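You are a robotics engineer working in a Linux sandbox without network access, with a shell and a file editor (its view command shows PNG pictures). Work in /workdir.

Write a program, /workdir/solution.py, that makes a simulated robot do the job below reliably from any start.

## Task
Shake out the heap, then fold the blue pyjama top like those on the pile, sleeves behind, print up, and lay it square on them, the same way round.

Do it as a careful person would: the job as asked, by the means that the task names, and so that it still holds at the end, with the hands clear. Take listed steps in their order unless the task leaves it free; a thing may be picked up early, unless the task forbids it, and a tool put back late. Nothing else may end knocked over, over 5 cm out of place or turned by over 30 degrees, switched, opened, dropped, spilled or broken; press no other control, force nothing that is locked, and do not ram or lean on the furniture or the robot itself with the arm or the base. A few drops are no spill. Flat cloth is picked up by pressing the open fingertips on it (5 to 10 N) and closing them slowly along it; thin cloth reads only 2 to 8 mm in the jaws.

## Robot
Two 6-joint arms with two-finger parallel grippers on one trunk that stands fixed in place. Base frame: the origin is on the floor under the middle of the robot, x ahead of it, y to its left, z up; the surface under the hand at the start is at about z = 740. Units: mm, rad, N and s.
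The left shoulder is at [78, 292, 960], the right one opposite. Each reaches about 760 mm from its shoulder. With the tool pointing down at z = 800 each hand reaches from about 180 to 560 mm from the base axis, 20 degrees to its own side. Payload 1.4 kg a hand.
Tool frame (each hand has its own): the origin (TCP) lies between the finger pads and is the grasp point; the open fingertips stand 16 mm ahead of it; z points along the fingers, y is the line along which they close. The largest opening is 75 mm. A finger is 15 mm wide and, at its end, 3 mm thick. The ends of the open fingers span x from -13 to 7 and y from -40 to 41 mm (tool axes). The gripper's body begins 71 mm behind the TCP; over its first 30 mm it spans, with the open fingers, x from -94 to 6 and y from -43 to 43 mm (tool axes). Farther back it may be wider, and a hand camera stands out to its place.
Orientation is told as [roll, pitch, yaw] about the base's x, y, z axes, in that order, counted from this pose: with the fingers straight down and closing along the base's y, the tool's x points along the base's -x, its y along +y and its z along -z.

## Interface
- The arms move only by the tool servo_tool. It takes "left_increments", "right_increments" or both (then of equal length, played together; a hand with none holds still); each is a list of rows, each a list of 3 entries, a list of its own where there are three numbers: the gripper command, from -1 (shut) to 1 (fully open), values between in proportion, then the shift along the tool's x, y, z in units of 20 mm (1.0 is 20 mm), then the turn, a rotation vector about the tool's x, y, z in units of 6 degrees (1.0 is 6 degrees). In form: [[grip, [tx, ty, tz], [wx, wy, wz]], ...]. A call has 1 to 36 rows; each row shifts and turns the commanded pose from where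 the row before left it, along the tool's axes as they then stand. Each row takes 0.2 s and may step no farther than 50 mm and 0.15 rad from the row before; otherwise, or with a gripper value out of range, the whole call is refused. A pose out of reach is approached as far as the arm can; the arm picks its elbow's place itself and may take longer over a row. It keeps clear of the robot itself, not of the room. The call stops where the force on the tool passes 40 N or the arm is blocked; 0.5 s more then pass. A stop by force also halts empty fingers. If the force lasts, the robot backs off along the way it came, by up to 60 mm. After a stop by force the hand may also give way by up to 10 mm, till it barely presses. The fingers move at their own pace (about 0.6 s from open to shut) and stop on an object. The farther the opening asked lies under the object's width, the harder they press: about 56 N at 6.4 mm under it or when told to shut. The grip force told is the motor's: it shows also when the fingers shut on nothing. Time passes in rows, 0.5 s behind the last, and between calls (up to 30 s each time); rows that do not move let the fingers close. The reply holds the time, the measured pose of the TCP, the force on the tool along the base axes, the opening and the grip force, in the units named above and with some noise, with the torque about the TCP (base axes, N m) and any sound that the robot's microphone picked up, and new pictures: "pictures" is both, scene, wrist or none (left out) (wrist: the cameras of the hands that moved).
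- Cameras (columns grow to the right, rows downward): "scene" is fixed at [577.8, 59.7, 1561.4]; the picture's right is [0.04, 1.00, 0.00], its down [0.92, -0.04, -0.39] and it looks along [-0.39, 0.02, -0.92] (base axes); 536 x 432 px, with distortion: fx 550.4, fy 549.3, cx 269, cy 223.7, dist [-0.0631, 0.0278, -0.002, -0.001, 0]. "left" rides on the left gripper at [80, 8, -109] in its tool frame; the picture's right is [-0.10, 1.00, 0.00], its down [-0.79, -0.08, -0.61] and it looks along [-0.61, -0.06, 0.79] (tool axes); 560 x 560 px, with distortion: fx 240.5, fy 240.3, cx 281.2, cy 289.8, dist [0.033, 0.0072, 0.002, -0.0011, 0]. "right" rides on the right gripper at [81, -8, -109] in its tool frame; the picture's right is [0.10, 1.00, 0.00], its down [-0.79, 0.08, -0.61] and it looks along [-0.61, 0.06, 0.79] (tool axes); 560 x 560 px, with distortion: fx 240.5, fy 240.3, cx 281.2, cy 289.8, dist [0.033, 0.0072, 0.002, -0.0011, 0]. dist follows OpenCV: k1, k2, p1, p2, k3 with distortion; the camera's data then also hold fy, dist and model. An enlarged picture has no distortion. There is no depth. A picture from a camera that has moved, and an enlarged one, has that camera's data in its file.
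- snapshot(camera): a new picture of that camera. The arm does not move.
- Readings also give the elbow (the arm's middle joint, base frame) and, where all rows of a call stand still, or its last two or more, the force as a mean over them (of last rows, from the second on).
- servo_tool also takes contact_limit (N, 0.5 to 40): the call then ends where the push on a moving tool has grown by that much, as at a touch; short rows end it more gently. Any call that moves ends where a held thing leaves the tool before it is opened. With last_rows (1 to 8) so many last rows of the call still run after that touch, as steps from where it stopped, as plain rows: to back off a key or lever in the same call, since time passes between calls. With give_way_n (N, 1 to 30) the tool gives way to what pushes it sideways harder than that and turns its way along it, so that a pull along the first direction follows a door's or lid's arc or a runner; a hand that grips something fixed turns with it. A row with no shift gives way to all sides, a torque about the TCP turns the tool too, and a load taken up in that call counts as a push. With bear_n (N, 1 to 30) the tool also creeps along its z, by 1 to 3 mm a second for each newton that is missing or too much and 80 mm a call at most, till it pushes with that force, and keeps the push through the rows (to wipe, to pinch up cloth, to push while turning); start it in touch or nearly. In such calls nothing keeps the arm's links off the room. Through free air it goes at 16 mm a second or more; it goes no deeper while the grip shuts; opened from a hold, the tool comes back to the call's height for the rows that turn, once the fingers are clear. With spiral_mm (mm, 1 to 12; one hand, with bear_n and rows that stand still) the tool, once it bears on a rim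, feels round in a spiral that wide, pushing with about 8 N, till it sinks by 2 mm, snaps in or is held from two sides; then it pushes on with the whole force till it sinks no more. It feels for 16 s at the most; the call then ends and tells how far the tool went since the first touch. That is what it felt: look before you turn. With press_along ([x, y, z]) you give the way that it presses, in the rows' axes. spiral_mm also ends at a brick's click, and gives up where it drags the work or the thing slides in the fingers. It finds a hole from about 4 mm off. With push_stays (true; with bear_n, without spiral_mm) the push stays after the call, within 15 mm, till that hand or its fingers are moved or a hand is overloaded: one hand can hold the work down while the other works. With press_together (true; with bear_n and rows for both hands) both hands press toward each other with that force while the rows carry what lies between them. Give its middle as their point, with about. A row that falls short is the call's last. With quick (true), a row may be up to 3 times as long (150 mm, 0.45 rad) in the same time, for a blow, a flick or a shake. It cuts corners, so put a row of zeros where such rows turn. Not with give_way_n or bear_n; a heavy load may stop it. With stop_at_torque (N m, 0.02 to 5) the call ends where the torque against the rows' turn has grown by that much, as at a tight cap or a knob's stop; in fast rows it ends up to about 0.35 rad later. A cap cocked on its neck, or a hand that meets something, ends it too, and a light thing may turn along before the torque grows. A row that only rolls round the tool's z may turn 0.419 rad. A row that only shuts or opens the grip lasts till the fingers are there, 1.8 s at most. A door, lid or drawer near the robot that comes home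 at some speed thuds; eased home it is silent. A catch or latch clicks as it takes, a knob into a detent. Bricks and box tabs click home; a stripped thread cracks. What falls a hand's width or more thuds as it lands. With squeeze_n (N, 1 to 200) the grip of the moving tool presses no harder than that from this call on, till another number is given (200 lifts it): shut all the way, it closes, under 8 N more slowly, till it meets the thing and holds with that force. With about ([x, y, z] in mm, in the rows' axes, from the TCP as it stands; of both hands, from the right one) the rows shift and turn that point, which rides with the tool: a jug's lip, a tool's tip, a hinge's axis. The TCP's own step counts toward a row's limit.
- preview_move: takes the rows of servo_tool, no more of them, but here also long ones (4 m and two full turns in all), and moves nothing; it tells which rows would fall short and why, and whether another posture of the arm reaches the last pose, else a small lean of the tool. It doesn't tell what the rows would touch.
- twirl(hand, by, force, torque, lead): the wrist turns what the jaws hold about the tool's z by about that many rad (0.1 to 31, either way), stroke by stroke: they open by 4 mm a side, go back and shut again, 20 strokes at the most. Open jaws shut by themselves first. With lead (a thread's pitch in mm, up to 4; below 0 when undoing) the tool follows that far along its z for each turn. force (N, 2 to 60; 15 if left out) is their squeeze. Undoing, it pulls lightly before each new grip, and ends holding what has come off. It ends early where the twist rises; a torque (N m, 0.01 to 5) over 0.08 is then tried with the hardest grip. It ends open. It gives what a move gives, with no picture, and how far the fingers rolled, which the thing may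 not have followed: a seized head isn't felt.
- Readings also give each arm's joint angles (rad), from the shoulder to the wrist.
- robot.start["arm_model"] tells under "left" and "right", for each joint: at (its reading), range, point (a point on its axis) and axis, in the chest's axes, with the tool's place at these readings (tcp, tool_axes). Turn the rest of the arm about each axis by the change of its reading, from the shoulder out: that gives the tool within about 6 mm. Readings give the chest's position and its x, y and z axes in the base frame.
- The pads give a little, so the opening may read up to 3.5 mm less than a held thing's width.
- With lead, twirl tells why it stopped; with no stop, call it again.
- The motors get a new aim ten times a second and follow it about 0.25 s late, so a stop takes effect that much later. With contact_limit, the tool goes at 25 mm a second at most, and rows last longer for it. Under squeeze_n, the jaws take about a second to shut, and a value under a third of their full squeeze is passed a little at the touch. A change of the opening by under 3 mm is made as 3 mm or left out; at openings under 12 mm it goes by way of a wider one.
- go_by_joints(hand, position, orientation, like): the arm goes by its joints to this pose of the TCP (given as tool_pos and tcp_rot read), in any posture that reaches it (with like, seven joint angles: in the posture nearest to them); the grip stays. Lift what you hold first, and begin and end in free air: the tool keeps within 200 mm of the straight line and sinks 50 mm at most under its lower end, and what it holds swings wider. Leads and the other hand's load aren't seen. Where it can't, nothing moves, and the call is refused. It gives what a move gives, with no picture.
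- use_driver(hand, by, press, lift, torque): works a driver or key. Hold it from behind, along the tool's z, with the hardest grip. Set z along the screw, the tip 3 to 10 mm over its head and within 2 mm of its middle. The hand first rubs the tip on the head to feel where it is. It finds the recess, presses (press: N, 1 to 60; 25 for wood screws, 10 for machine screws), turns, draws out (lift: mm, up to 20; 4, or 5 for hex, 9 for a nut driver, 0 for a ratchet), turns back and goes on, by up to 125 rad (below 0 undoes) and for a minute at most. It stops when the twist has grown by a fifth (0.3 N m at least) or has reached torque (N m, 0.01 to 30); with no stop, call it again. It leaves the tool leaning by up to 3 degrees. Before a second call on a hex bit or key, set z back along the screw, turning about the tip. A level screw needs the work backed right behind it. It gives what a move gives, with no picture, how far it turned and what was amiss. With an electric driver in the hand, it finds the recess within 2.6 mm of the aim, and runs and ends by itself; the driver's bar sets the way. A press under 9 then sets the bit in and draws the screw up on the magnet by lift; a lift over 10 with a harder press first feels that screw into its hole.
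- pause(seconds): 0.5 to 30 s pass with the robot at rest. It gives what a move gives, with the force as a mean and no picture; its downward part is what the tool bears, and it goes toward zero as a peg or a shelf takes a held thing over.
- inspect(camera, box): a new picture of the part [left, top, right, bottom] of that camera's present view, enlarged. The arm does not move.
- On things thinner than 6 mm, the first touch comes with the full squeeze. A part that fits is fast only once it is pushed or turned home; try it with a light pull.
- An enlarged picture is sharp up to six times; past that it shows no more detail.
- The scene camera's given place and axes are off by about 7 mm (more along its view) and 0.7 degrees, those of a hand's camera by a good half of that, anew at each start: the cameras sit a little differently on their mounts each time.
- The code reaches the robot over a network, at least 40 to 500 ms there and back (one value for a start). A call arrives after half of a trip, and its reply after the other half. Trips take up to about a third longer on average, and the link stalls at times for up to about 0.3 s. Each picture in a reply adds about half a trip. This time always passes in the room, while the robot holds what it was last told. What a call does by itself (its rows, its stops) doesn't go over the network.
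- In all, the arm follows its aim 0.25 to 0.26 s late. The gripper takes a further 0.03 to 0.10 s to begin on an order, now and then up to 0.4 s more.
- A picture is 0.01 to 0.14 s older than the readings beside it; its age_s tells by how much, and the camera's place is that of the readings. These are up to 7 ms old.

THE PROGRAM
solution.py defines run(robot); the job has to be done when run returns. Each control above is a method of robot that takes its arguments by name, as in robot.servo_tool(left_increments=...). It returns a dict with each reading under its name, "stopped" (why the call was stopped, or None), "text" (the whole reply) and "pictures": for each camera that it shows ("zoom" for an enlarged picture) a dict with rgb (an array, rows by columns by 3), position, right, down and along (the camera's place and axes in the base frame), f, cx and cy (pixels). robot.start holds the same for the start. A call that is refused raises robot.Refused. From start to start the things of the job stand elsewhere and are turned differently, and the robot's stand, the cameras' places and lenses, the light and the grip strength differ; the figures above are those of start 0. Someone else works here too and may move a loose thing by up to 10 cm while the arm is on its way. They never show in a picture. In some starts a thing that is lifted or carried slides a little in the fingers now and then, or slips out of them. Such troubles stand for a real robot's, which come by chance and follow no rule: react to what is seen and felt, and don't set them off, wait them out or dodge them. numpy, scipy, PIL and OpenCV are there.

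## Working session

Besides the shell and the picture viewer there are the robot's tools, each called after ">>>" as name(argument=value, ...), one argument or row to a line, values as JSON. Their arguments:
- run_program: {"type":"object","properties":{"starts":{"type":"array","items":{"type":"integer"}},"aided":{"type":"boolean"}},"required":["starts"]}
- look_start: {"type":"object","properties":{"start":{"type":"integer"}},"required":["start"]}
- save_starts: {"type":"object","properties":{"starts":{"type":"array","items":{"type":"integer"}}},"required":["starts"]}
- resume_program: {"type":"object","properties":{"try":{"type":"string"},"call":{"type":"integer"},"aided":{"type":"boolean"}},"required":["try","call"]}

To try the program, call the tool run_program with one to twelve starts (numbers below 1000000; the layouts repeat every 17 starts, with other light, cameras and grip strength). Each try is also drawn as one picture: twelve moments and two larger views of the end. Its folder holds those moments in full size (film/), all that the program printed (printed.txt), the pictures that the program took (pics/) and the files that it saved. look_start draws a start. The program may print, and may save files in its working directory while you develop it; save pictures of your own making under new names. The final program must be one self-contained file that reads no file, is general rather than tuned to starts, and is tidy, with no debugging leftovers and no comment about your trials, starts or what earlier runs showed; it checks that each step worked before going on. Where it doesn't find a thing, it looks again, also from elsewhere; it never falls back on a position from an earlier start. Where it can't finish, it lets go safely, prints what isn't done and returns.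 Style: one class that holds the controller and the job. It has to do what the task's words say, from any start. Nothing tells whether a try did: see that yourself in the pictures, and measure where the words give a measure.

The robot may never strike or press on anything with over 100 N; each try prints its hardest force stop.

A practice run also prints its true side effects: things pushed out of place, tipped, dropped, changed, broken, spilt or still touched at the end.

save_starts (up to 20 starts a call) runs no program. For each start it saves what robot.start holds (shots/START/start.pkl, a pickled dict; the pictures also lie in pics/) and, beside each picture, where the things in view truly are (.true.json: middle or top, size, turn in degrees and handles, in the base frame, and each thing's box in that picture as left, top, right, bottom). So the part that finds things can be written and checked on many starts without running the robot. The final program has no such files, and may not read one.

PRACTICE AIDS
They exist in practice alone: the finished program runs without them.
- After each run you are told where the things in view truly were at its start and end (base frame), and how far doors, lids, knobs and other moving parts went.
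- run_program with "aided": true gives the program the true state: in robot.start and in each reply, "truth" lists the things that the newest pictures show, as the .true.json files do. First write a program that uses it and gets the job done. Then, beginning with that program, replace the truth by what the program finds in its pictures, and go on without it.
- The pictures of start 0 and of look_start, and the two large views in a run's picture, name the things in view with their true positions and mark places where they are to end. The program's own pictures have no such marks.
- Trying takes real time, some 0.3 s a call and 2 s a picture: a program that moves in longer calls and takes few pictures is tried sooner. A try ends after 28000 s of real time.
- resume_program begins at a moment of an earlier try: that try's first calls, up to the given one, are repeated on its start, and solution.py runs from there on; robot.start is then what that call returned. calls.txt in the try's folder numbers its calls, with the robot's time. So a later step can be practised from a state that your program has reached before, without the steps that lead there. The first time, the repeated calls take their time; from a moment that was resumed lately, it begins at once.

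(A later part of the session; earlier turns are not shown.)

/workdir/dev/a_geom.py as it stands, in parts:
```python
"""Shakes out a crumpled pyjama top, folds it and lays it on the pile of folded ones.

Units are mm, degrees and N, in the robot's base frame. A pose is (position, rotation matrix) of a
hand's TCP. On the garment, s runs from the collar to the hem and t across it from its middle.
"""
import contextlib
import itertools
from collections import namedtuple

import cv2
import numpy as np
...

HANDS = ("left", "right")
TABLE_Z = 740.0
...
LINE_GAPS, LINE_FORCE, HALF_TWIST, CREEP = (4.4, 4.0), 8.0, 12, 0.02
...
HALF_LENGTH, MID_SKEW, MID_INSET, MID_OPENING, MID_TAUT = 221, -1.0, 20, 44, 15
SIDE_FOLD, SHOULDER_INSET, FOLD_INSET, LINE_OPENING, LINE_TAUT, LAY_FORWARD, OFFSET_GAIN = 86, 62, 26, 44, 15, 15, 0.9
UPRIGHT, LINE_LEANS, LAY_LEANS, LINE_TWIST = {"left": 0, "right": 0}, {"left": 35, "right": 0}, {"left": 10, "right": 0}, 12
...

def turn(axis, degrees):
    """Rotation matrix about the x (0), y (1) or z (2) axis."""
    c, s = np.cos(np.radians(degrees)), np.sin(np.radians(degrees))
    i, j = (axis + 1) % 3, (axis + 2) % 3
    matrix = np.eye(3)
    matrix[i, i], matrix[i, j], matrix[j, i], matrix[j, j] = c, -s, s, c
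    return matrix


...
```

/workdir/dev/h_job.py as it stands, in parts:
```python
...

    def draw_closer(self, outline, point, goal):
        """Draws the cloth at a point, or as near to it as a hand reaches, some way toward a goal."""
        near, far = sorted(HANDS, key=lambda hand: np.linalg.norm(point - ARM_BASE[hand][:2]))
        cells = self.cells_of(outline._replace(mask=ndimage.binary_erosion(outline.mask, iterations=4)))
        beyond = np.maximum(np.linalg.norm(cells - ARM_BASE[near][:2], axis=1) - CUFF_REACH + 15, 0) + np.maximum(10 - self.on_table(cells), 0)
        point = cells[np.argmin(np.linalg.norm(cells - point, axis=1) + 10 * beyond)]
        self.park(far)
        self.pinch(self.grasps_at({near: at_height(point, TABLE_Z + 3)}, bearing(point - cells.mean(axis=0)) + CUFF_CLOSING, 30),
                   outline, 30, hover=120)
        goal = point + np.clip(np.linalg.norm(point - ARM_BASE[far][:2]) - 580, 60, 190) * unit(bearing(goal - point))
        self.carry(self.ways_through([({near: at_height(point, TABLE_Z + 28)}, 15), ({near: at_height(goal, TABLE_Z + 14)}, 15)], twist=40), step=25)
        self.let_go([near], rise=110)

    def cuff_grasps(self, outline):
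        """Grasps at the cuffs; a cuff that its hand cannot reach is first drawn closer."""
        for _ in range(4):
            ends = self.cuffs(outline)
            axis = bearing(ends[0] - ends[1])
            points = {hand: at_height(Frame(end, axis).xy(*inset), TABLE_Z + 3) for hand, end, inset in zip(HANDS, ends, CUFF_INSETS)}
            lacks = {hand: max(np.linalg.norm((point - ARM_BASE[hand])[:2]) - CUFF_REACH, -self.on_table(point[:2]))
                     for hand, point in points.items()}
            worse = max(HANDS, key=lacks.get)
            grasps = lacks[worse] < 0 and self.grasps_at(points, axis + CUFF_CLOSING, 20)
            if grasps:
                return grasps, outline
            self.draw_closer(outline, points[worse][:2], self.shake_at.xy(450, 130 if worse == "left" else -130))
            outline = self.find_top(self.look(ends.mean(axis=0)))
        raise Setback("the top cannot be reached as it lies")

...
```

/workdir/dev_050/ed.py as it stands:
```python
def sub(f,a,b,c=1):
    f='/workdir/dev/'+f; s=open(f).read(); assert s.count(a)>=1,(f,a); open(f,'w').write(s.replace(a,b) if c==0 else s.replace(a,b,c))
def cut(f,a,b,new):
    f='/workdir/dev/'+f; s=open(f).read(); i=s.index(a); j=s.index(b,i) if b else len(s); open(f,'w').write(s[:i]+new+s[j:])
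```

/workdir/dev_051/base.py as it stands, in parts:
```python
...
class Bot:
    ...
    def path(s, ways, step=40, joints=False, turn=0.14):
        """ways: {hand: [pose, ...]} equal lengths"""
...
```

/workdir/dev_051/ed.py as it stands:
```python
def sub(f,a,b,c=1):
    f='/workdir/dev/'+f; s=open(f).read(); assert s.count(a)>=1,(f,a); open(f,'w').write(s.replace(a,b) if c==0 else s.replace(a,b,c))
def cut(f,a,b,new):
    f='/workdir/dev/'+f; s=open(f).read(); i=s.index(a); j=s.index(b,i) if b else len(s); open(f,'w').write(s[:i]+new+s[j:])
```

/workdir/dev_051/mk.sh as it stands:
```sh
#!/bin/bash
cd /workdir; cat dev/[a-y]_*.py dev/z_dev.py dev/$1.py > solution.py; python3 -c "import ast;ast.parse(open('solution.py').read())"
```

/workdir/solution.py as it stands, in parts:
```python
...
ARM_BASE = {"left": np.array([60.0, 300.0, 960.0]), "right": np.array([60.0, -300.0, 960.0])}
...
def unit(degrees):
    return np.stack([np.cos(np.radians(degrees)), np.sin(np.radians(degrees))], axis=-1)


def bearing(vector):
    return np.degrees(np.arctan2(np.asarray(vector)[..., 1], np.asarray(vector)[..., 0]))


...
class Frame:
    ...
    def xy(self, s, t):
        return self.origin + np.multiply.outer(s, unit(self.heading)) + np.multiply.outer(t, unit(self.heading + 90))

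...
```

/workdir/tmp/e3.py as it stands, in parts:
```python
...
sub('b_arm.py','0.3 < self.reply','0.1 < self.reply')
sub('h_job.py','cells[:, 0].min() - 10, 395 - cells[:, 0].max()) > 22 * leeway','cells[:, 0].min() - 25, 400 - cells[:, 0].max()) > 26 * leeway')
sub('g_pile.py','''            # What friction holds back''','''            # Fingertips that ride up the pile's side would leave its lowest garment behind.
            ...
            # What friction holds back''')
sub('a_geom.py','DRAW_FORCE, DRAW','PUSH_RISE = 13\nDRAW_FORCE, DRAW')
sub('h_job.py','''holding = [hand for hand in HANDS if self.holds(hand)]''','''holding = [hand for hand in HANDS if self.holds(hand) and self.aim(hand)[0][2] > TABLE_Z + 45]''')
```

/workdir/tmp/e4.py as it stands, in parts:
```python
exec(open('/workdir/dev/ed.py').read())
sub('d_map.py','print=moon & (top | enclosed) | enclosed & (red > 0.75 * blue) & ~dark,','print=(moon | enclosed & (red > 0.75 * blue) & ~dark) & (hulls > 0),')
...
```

View /workdir/tmp/a.png

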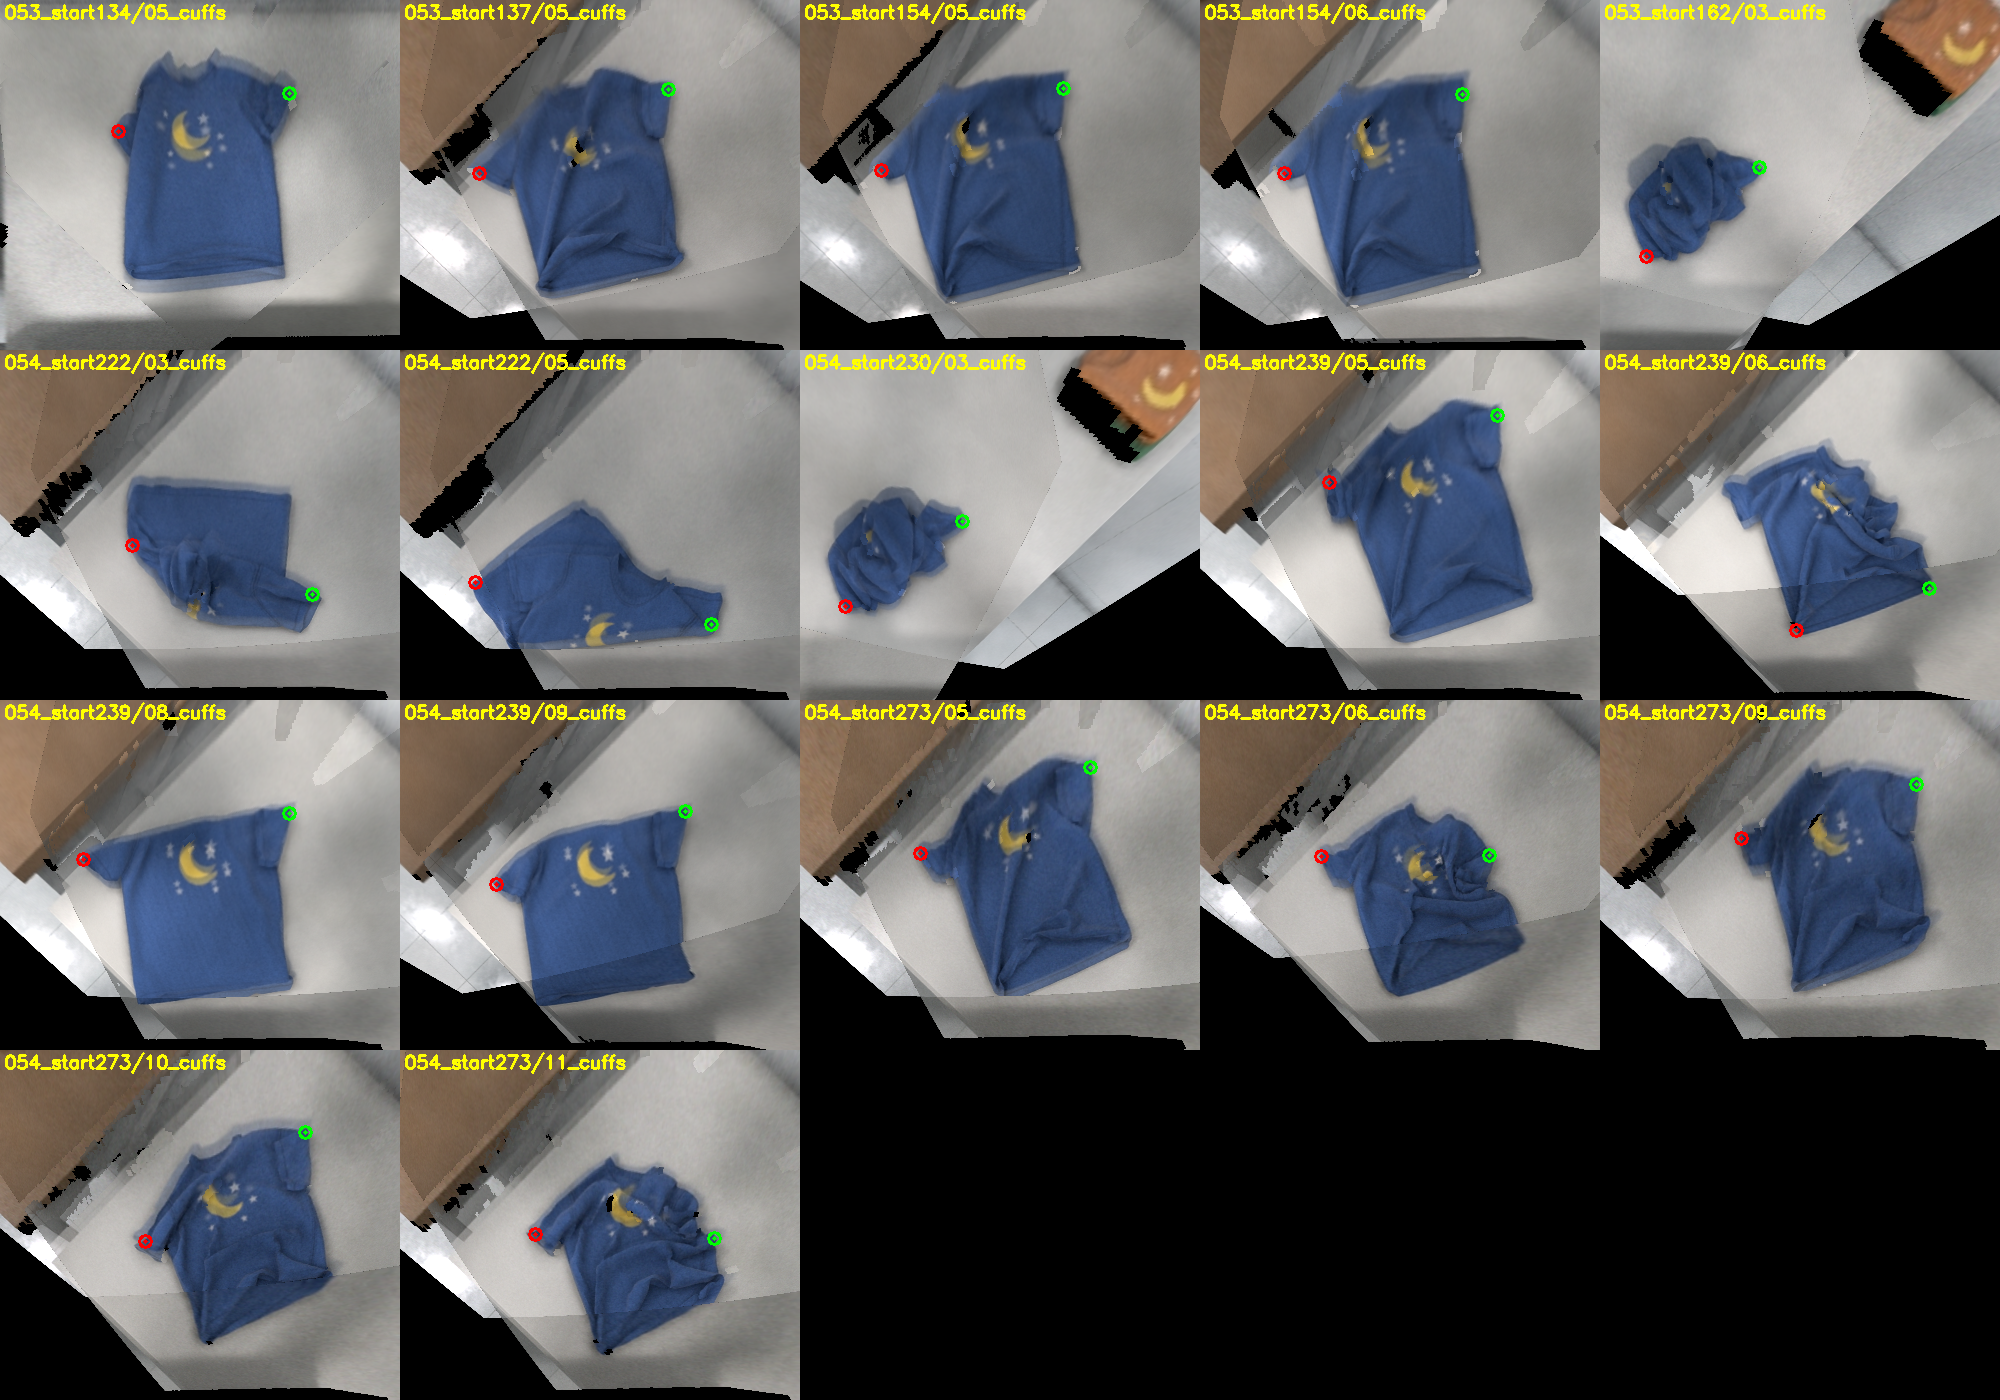

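```bash
cd /workdir; export OMP_NUM_THREADS=1; cat > tmp/e5.py <<'E'
exec(open('/workdir/dev/ed.py').read())
sub('h_job.py','''    def draw_closer(self, outline, point, goal):
        """Draws the cloth at a point, or as near to it as a hand reaches, some way toward a goal."""
''','''    def draw_closer(self, outline, point, receiver):
        """Draws the cloth at a point, or as near to it as a hand reaches, some way toward the receiving hand."""
''')
sub('h_job.py','''        goal = point + np.clip(np.linalg.norm(point - ARM_BASE[far][:2]) - 580, 60, 190) * unit(bearing(goal - point))
''','''        toward = self.shake_at.xy(450, 130 if receiver == "left" else -130) - point
        goal = point + np.clip(np.linalg.norm(point - ARM_BASE[receiver][:2]) - 580, 60, 190) * unit(bearing(toward))
''')
sub('h_job.py','''points[worse][:2], self.shake_at.xy(450, 130 if worse == "left" else -130))''','''points[worse][:2], worse)''')
E
python3 tmp/e5.py; bash dev/mk.sh exp16; mkdir -p dev_054; cp dev/[a-z]_*.py dev_054/; cp solution.py dev_054/solution.py; cat dev/[a-y]_*.py | grep -v 'self.note(' | awk 'length>120' | wc -l; python3 -c "import black" ; python3 -c "import pyflakes"; python3 -c "import pycodestyle"; python3 -c "import yapf"; python3 -c "import pylint"
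```

```text
72
Traceback (most recent call last):
  File "<string>", line 1, in <module>
    import black
ModuleNotFoundError: No module named 'black'
Traceback (most recent call last):
  File "<string>", line 1, in <module>
    import pyflakes
ModuleNotFoundError: No module named 'pyflakes'
Traceback (most recent call last):
  File "<string>", line 1, in <module>
    import pycodestyle
ModuleNotFoundError: No module named 'pycodestyle'
Traceback (most recent call last):
  File "<string>", line 1, in <module>
    import yapf
ModuleNotFoundError: No module named 'yapf'
Traceback (most recent call last):
  File "<string>", line 1, in <module>
    import pylint
ModuleNotFoundError: No module named 'pylint'
```

```bash
cd /workdir; export OMP_NUM_THREADS=1; cat > tmp/e6.py <<'E'
exec(open('/workdir/dev/ed.py').read())
cut('a_geom.py','"""Shakes out','import contextlib','''"""Shakes out a crumpled pyjama top, folds it and lays it on the pile of folded ones.

The top is shaken out by its cuffs, spread by its hem, halved with the lower part behind, and then lifted along one
side's fold and laid on the pile over its other sleeve. Only one hand reaches the pile where it lies, so it is slid
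between the hands for that, and pushed back afterward.

Units are mm, degrees and N, in the robot's base frame. A pose is (position, rotation matrix) of a hand's TCP. On the
garment, s runs from the collar to the hem and t across it from its middle; on the pile, s runs toward the collars.
"""
''')
cut('a_geom.py','HANDS = (','\n\ndef turn(','''# ---------------------------------------------------------------------- the robot

HANDS = ("left", "right")
SIDES = {"left": 1, "right": -1}
UP = np.array([0.0, 0.0, 1.0])
FINGERS_DOWN = np.diag([-1.0, 1.0, -1.0])
FINGERTIPS = np.array([-3.0, 0.0, 16.0])  # in the tool's axes, like the next three
OPEN_TIP = np.array([5.1, 39.6, 16.0])
CAMERA = np.array([80.0, 0.0, -109.0])
WRIST_TO_TCP = np.array([44.0, 0.0, 166.3])
FINGER_SLANTS = np.array([[22.0, 12.0], [22.0, -12.0], [0.0, 15.0], [0.0, -15.0]])  # of the shut fingers' edges
ARM_BASE = {"left": np.array([60.0, 300.0, 960.0]), "right": np.array([60.0, -300.0, 960.0])}
SHOULDER, UPPER_ARM, FOREARM, WRIST = 20.0, 264.0, 252.24, 73.9
FOREARM_BEND = 0.24018  # rad, like all joint angles
JOINT_MIN = np.array([-2.58, -1.535, 0.6, -1.535, 0.035, -2.059])
JOINT_MAX = np.array([2.58, 2.059, 3.054, 1.535, 3.106, 2.059])
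JOINT_LAG = np.array([4.5, 15, 12, 12, 9.5, 8.3]) / 1000  # how far friction makes a joint trail its command
JOINT_SAG = np.array([0, -2, 7, -1, 0, 0]) / 1000
ARM_STIFFNESS = 65000.0  # N/mm downward, times the square of the reach
BODY = np.array([165.0, 432.0, 850.0])  # the front, side and top of the box that the robot stands on
KEEP_OUT = np.array([262.0, 494.0])  # fingertips near the table hardly get inside this box round the robot
# Spheres that wrap an arm: link (upper arm, forearm, wrist, tool), x and z on it, radius, and how far the centre
# stays from the robot's body and from the table.
SPHERE_LINK, SPHERE_X, SPHERE_Z, SPHERE_RADIUS, BODY_GAP, TABLE_GAP = np.array([
    [0, 190, 0, 40, 60, 0], [0, 266, 0, 55, 60, 0], [1, 68, 43, 52, 60, 50], [1, 122, 34, 38, 60, 50],
    [1, 184, 12, 33, 60, 50], [1, 256, 0, 42, 60, 60], [2, 0, -78, 38, 55, 60], [2, 50, -82, 35, 55, 40],
    [2, 90, -88, 29, 55, 40], [3, -44, -130, 42, 65, 60], [3, -44, -90, 52, 80, 55], [3, -28, -55, 42, 74, 38],
    [3, -10, -25, 26, 54, 15], [3, 0, 0, 20, 44, -99], [3, 25, -115, 18, 34, 25], [3, 80, -109, 22, 34, 26]]).T
# Poses (radius, azimuth, z, tilt, spin) about an arm's base: at rest, and of both hands for the first look round.
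PARKED = (230, 0, 1090, 25)
SURVEY = [((330, 8, 1030, 12, 30), (330, -10, 1030, 12, -30)),
          ((380, -35, 1060, 23, -30), (320, -55, 1060, 15, 30)),
          ((220, -25, 1110, 32), (220, 25, 1110, 32))]

# ---------------------------------------------------------------------- the garments

TABLE_Z, PILE_Z = 740.0, 782.0
PILE_HALF = np.array([114.5, 94.5])  # half the length and width of a folded top
PILE_GYRATION = 75.0  # the radius of gyration of the pile's friction on the table
TOP_LENGTH, TOP_HALF_WIDTH = 405, 153
MOON = np.array([165.0, -10.0])  # (s, t) of the middle of the print's moon
# The print as discs (s and t from there, radius): the moon, the bite out of it, and the stars.
PRINT_DISCS = [(-8.8, 11.2, 39.8), (-24.1, 30.3, 33.1),
               (-27, 37, 8), (-32, -46, 5), (10, 67, 5), (38, -31, 5), (42, 41, 5)]
PRINT_SHOWS = 0.2  # the least match with it

# ---------------------------------------------------------------------- folding
# Insets tell how far inside an edge a pinch lies, openings how wide it begins, and taut how much farther apart the
# hands go once they hold. Ways list the stations (s, height, tilt) of both hands.

CUFF_INSETS, CUFF_OPENING = {"left": (-10, 0), "right": (12, -12)}, 30
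CUFF_CLOSING, CUFF_SPINS, CUFF_REACH = 48, {"left": 0, "right": 30}, 645
CUFF_LAY = [(660, 350, 60), (640, 295, 55), (545, 185, 40), (430, 75, 20), (345, 15, 5)]
HEM_INSET, HEM_OPENING, HEM_TAUT = (4, 20), 32, 10
HEM_LAY = [(715, 455, 70), (690, 415, 65), (600, 320, 55), (500, 215, 45), (400, 110, 30), (312, 14, 10)]
HALF_LENGTH, HALF_SKEW = 221, -1.0  # where the fold across the top lies, and how it is turned
HALF_INSET, HALF_OPENING, HALF_TAUT = 20, 44, 15
HALF_LAY = [(290, 250, 35), (275, 190, 35), (180, 160, 35), (100, 105, 35), (45, 50, 40), (10, 12, 45)]
SIDE_FOLD = 86  # t of the fold along the top's side
SHOULDER_INSET, FOLD_INSET, SIDE_OPENING, SIDE_TAUT = 62, 26, 44, 15
SIDE_GAPS = (4.4, 4.0)  # the least gap that shows all layers in the pinch at the shoulder, at first and when repeated
# How far the fingers lean about their closing line, which keeps two hands that are close together apart.
UPRIGHT, SIDE_LEANS, LAY_LEANS = {"left": 0, "right": 0}, {"left": 35, "right": 0}, {"left": 10, "right": 0}
FOLD_TWIST = 12  # how far a hand may readily turn against a fold that it holds
PILE_LAY = [(-82, 345, 30), (-57, 305, 30), (3, 245, 35), (48, 200, 40), (98, 172, 45), (143, 163, 45),
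            (98, 188, 45), (75, 184, 45), (31, 132, 40), (-11, 80, 40), (-53, 36, 45), (-81, 14, 45)]
PILE_LIFT = [(-40, 130, 40), (0, 240, 35), (0, 345, 30)]
LAY_FORWARD, LAY_SHEAR = 15, 0.06  # how far the hands stay toward the collars: in all, and for each mm of their height
# Turns (1, the top beyond the pile in the left view, the top in the right view) into the s of its two sides.
LAY_GAUGE = np.array([[-7.9, -0.34, 0.39], [-5.9, -0.51, 0.77]])
LEEWAYS = (1.0, 1.0, 1.0, 1.15, 1.3, 1.5, 2.0)  # by how much the checks are widened, round by round

# ---------------------------------------------------------------------- moving the pile

DRAW_FORCE, DRAW_DEPTHS = 20, (62, 36)  # the press on it, and the deepest command for that on the way and at its end
CREEP = 0.02  # the share of the way home by which the folded top creeps ahead on the pile
PUSH_Z, PUSH_RISE = 749.0, 13  # the fingertips' height, and how far above it they may ride
PUSH_LEAN = 6  # of the fingers' front, so that they meet the lowest garment first
PUSH_SHORT = 10  # how far the fingertips fall short of their reading, along the arm
PUSH_LEG, PUSH_GAIN, PUSH_LEAD = 17, 0.6, 0.6  # a push's steps, and the shares of its error and friction made up for
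PUSH_GRIP = 0.68  # the share of their sideways motion that the fingertips pass on to the pile
PUSH_LENGTHS = (40, 90, 160)
PUSH_REACH = ((0, 30, 60, 100, 130), (640, 595, 560, 545, 455))  # a push's angle to the arm, and how far out it may be
PUSH_EFFORT = {"left": 2.5, "right": 1.0}
''')
for f in 'bcdefgh':
    import glob,os
    p=os.path.basename(glob.glob('/workdir/dev/%s_*.py'%f)[0]); s=open('/workdir/dev/'+p).read()
    for a,b in dict(MID_SKEW='HALF_SKEW',MID_INSET='HALF_INSET',MID_OPENING='HALF_OPENING',MID_TAUT='HALF_TAUT',HALF_TWIST='FOLD_TWIST',LINE_TWIST='FOLD_TWIST',LINE_OPENING='SIDE_OPENING',LINE_TAUT='SIDE_TAUT',LINE_GAPS='SIDE_GAPS',LINE_LEANS='SIDE_LEANS').items(): s=s.replace(a,b)
    open('/workdir/dev/'+p,'w').write(s)
E
python3 tmp/e6.py; grep -n '' dev/[a-g]_*.py | grep -v 'self.note(' | awk -F: '{l=$0; sub(/^[^:]*:[^:]*:/,"",l); if (length(l)>120) print}'
```

```text
dev/b_arm.py:88:        for slack, start in ((1, guesses), (3, guesses), (3, {hand: attitude(azimuth(hand, points[hand]), 15) for hand in points})):
dev/b_arm.py:126:        return not self.reply["stopped"] and all(np.linalg.norm(self.sent[hand][0] - ends[hand][0]) < 25 for hand in paths)
dev/b_arm.py:194:            ways = max(plans, key=lambda plan: min(self.least_gap(self.rows_through(plan, 45, True)), 45) - 6 * len(plan["left"]))
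dev/c_eye.py:6:        view = dict(camera=camera, rgb=self.balanced(camera, picture["rgb"]), position=np.array(picture["position"], float),
dev/c_eye.py:125:        tries = (np.array([turn(2, -yaw - step) for step in np.arange(-6, 6.1, 1.5)])[:, None] @ leans).reshape(-1, 3, 3)
dev/d_map.py:3:        """Masks of a picture, by name: the blue top, the pile, its top garment, the print's moon and the robot's parts."""
dev/d_map.py:14:            dark = cv2.dilate(cv2.morphologyEx(dark.astype(np.uint8), cv2.MORPH_OPEN, np.ones((4, 4))), np.ones((7, 7))) > 0
dev/d_map.py:19:            view["masks"] = dict(top=top, pile=filled(coloured | ground), upper=filled(red > 1.9 * blue + 0.02) & ~top, moon=moon,
dev/d_map.py:41:        match = cv2.matchTemplate(2 * known - 1, (weight * (2 * blue - 1) / weight.sum()).astype(np.float32), cv2.TM_CCORR)
dev/d_map.py:62:        """How well a pattern fits a mask at all of some heights near a guessed frame, and the frame where it fits best."""
dev/d_map.py:87:        return self.pictures_from({hand: radial_pose(hand, radii[hand], azimuth(hand, centre), height, 27) for hand in HANDS})
dev/e_hand.py:14:            choices.append([(attitude(outward + off, 5 + leans[hand]), attitude(outward + off / 2, 20)) for off in offs])
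dev/e_hand.py:25:        The turn counts from the grasps, or from the present poses. The fingers tilt toward the heading, or away from the
dev/e_hand.py:33:            wishes = {hand: attitude(toward[hand], tilt, closings[hand] - 90 - toward[hand]) @ turn(1, -leans[hand]) for hand in points}
dev/e_hand.py:73:            paths[hand] = [(aim - UP * share * min(8 * gives[hand], 12), rotation, opening) for share in (-0.3, 0.5, 1, 1)]
dev/e_hand.py:93:            if self.travel({hand: raised(grasps[hand], hover) for hand in missing}, pictures="none" if attempt else "wrist"):
dev/e_hand.py:120:            nearest = np.argmin(sum(np.linalg.norm([pose[0] - self.pose(hand)[0] for pose in way], axis=1) for hand, way in ways.items()))
dev/e_hand.py:139:        return [({hand: at_height(frame.xy(s, side * width / 2), floor + height) for hand, side in zip(HANDS, (1, -1))}, tilt)
dev/f_room.py:77:            step = cv2.morphologyEx(cv2.GaussianBlur(view["rgb"].mean(axis=2), (0, 0), 1), cv2.MORPH_GRADIENT, np.ones((5, 5)))
dev/f_room.py:89:            self.table.append((unit(heading), np.median(edges[edges < edges.min() + 20]) if len(edges) else inside[:, 0].max() + 150))
dev/f_room.py:114:        headings = usual[2] + twist + np.mean([azimuth(hand, origins) - azimuth(hand, usual[:2]) for hand in HANDS], axis=0)
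dev/f_room.py:119:        s, t, overhang = np.array([(s, side * t, overhang) for s, t, overhang in cloth for side in (1, -1)]).T[..., None]
dev/f_room.py:133:        """Chooses where the top is shaken out, where it is spread, where it is folded in half, and where the pile takes it."""
dev/f_room.py:146:                   "right": [(-104, -140, 630, 660, 90, 20), (176, -140, 730, 765, 60, 30), (68, -86, 545, 610, 80, 30)]}
dev/f_room.py:147:        cloth = [(-114, 160, 80), (-50, 190, 100), (10, 200, 100), (60, 160, 60), (90, 110, 10), (114, 55, 10), (114, 0, 10), (-105, 90, 10)]
dev/f_room.py:151:        pile_costs, piles, pile_headings, _ = self.places((480, -210, -60), 15, [(*PILE_HALF, 40), (*-PILE_HALF, 40)], reaches)
dev/f_room.py:155:        clear = [self.off_pile(points[:, None], piles, pile_headings).min(axis=0) for points in cloth[4:14].transpose(1, 0, 2)]
dev/g_pile.py:10:        twist = swing + np.clip(wrap(goal.heading - pile.heading - swing), -125, 125) * (0.6 if np.linalg.norm(first) > 650 else 1)
dev/g_pile.py:32:            pressed = [raised(pose, -lag - min(force * give("right", pose), DRAW_DEPTHS[pose is way[-1]])) for pose in way]
dev/g_pile.py:40:        self.follow({"right": [(at_height(position, self.aim("right")[0][2] + 10), rotation), (position + UP * 70, rotation)]}, step=30)
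dev/g_pile.py:51:            planned, actual = self.pushes_home(np.array([[[*frame.origin, frame.heading] for frame in (self.pile_at, self.pile)]]), 40)[0]
dev/g_pile.py:68:        # The pile swings out ahead of the fingertips against the table's friction, and they slip a little along its side.
dev/g_pile.py:71:            swing = -(along * inward + depth * sideways * PUSH_GRIP) / (PILE_GYRATION ** 2 + along ** 2 + depth ** 2 * PUSH_GRIP)
dev/g_pile.py:93:        across = (np.abs(middle) - BODY[:2] - np.abs(unit(heading)) * PILE_HALF[0] - np.abs(unit(heading + 90)) * PILE_HALF[1]).max(axis=-1)
dev/g_pile.py:94:        return np.where((np.abs(middle) > BODY[:2] - 30).all(axis=-1), self.off_pile(np.sign(middle) * BODY[:2], middle, heading), across)
dev/g_pile.py:98:        off, turned = np.linalg.norm(states[..., :2] - self.home.origin, axis=-1), np.abs(wrap(states[..., 2] - self.home.heading))
dev/g_pile.py:99:        return np.minimum((off / 13) ** 2 + (turned / 8) ** 2 + hardship(off, 22, 40) + hardship(self.off_stand(states), 22, 0), 60)
dev/g_pile.py:102:        """A function that tells about how many more pushes bring home piles near one that a push of some length aims at."""
dev/g_pile.py:111:            return np.moveaxis(np.dstack([states[..., :2] - home[:2], wrap(states[..., 2] - home[2])]) / cell - low, -1, 0)
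dev/g_pile.py:115:            outcomes, *_, efforts = self.pushes(layer.reshape(-1, 3), ([-0.65, -0.35, 0, 0.35, 0.65], [-18, 0, 18], PUSH_LENGTHS))
dev/g_pile.py:122:            likely = np.stack([ndimage.gaussian_filter(costs, (5 + length / 12) * np.array([1, 1, 0.45]) / cell, mode="constant", cval=60.0)
dev/g_pile.py:142:                                        {hand: poses[-1][1] if poses else wish}, twist=30, lean=8, rises=(0,) if poses else (0, 90))
dev/g_pile.py:162:                for pose in self.between(hand, start, end, max(round(np.linalg.norm(end[0] - start[0]) / PUSH_LEG), 1), False)]
dev/g_pile.py:178:        self.move({hand: [(position + (way[0][0] - way[2][0]) * 0.6 + UP * rise, rotation) for rise in (15, 100)]}, step=30)
dev/g_pile.py:191:            state, (np.linspace(-0.65, 0.65, 11), np.linspace(-20, 20, 9), [20, 30] * int(staying < 15) + [40, 60, 90, 125, 160]), 35)
dev/g_pile.py:193:        values, choices = np.where(fresh, self.pushes_home(outcomes, np.linalg.norm(lasts - firsts, axis=2))[0], np.inf), []
```

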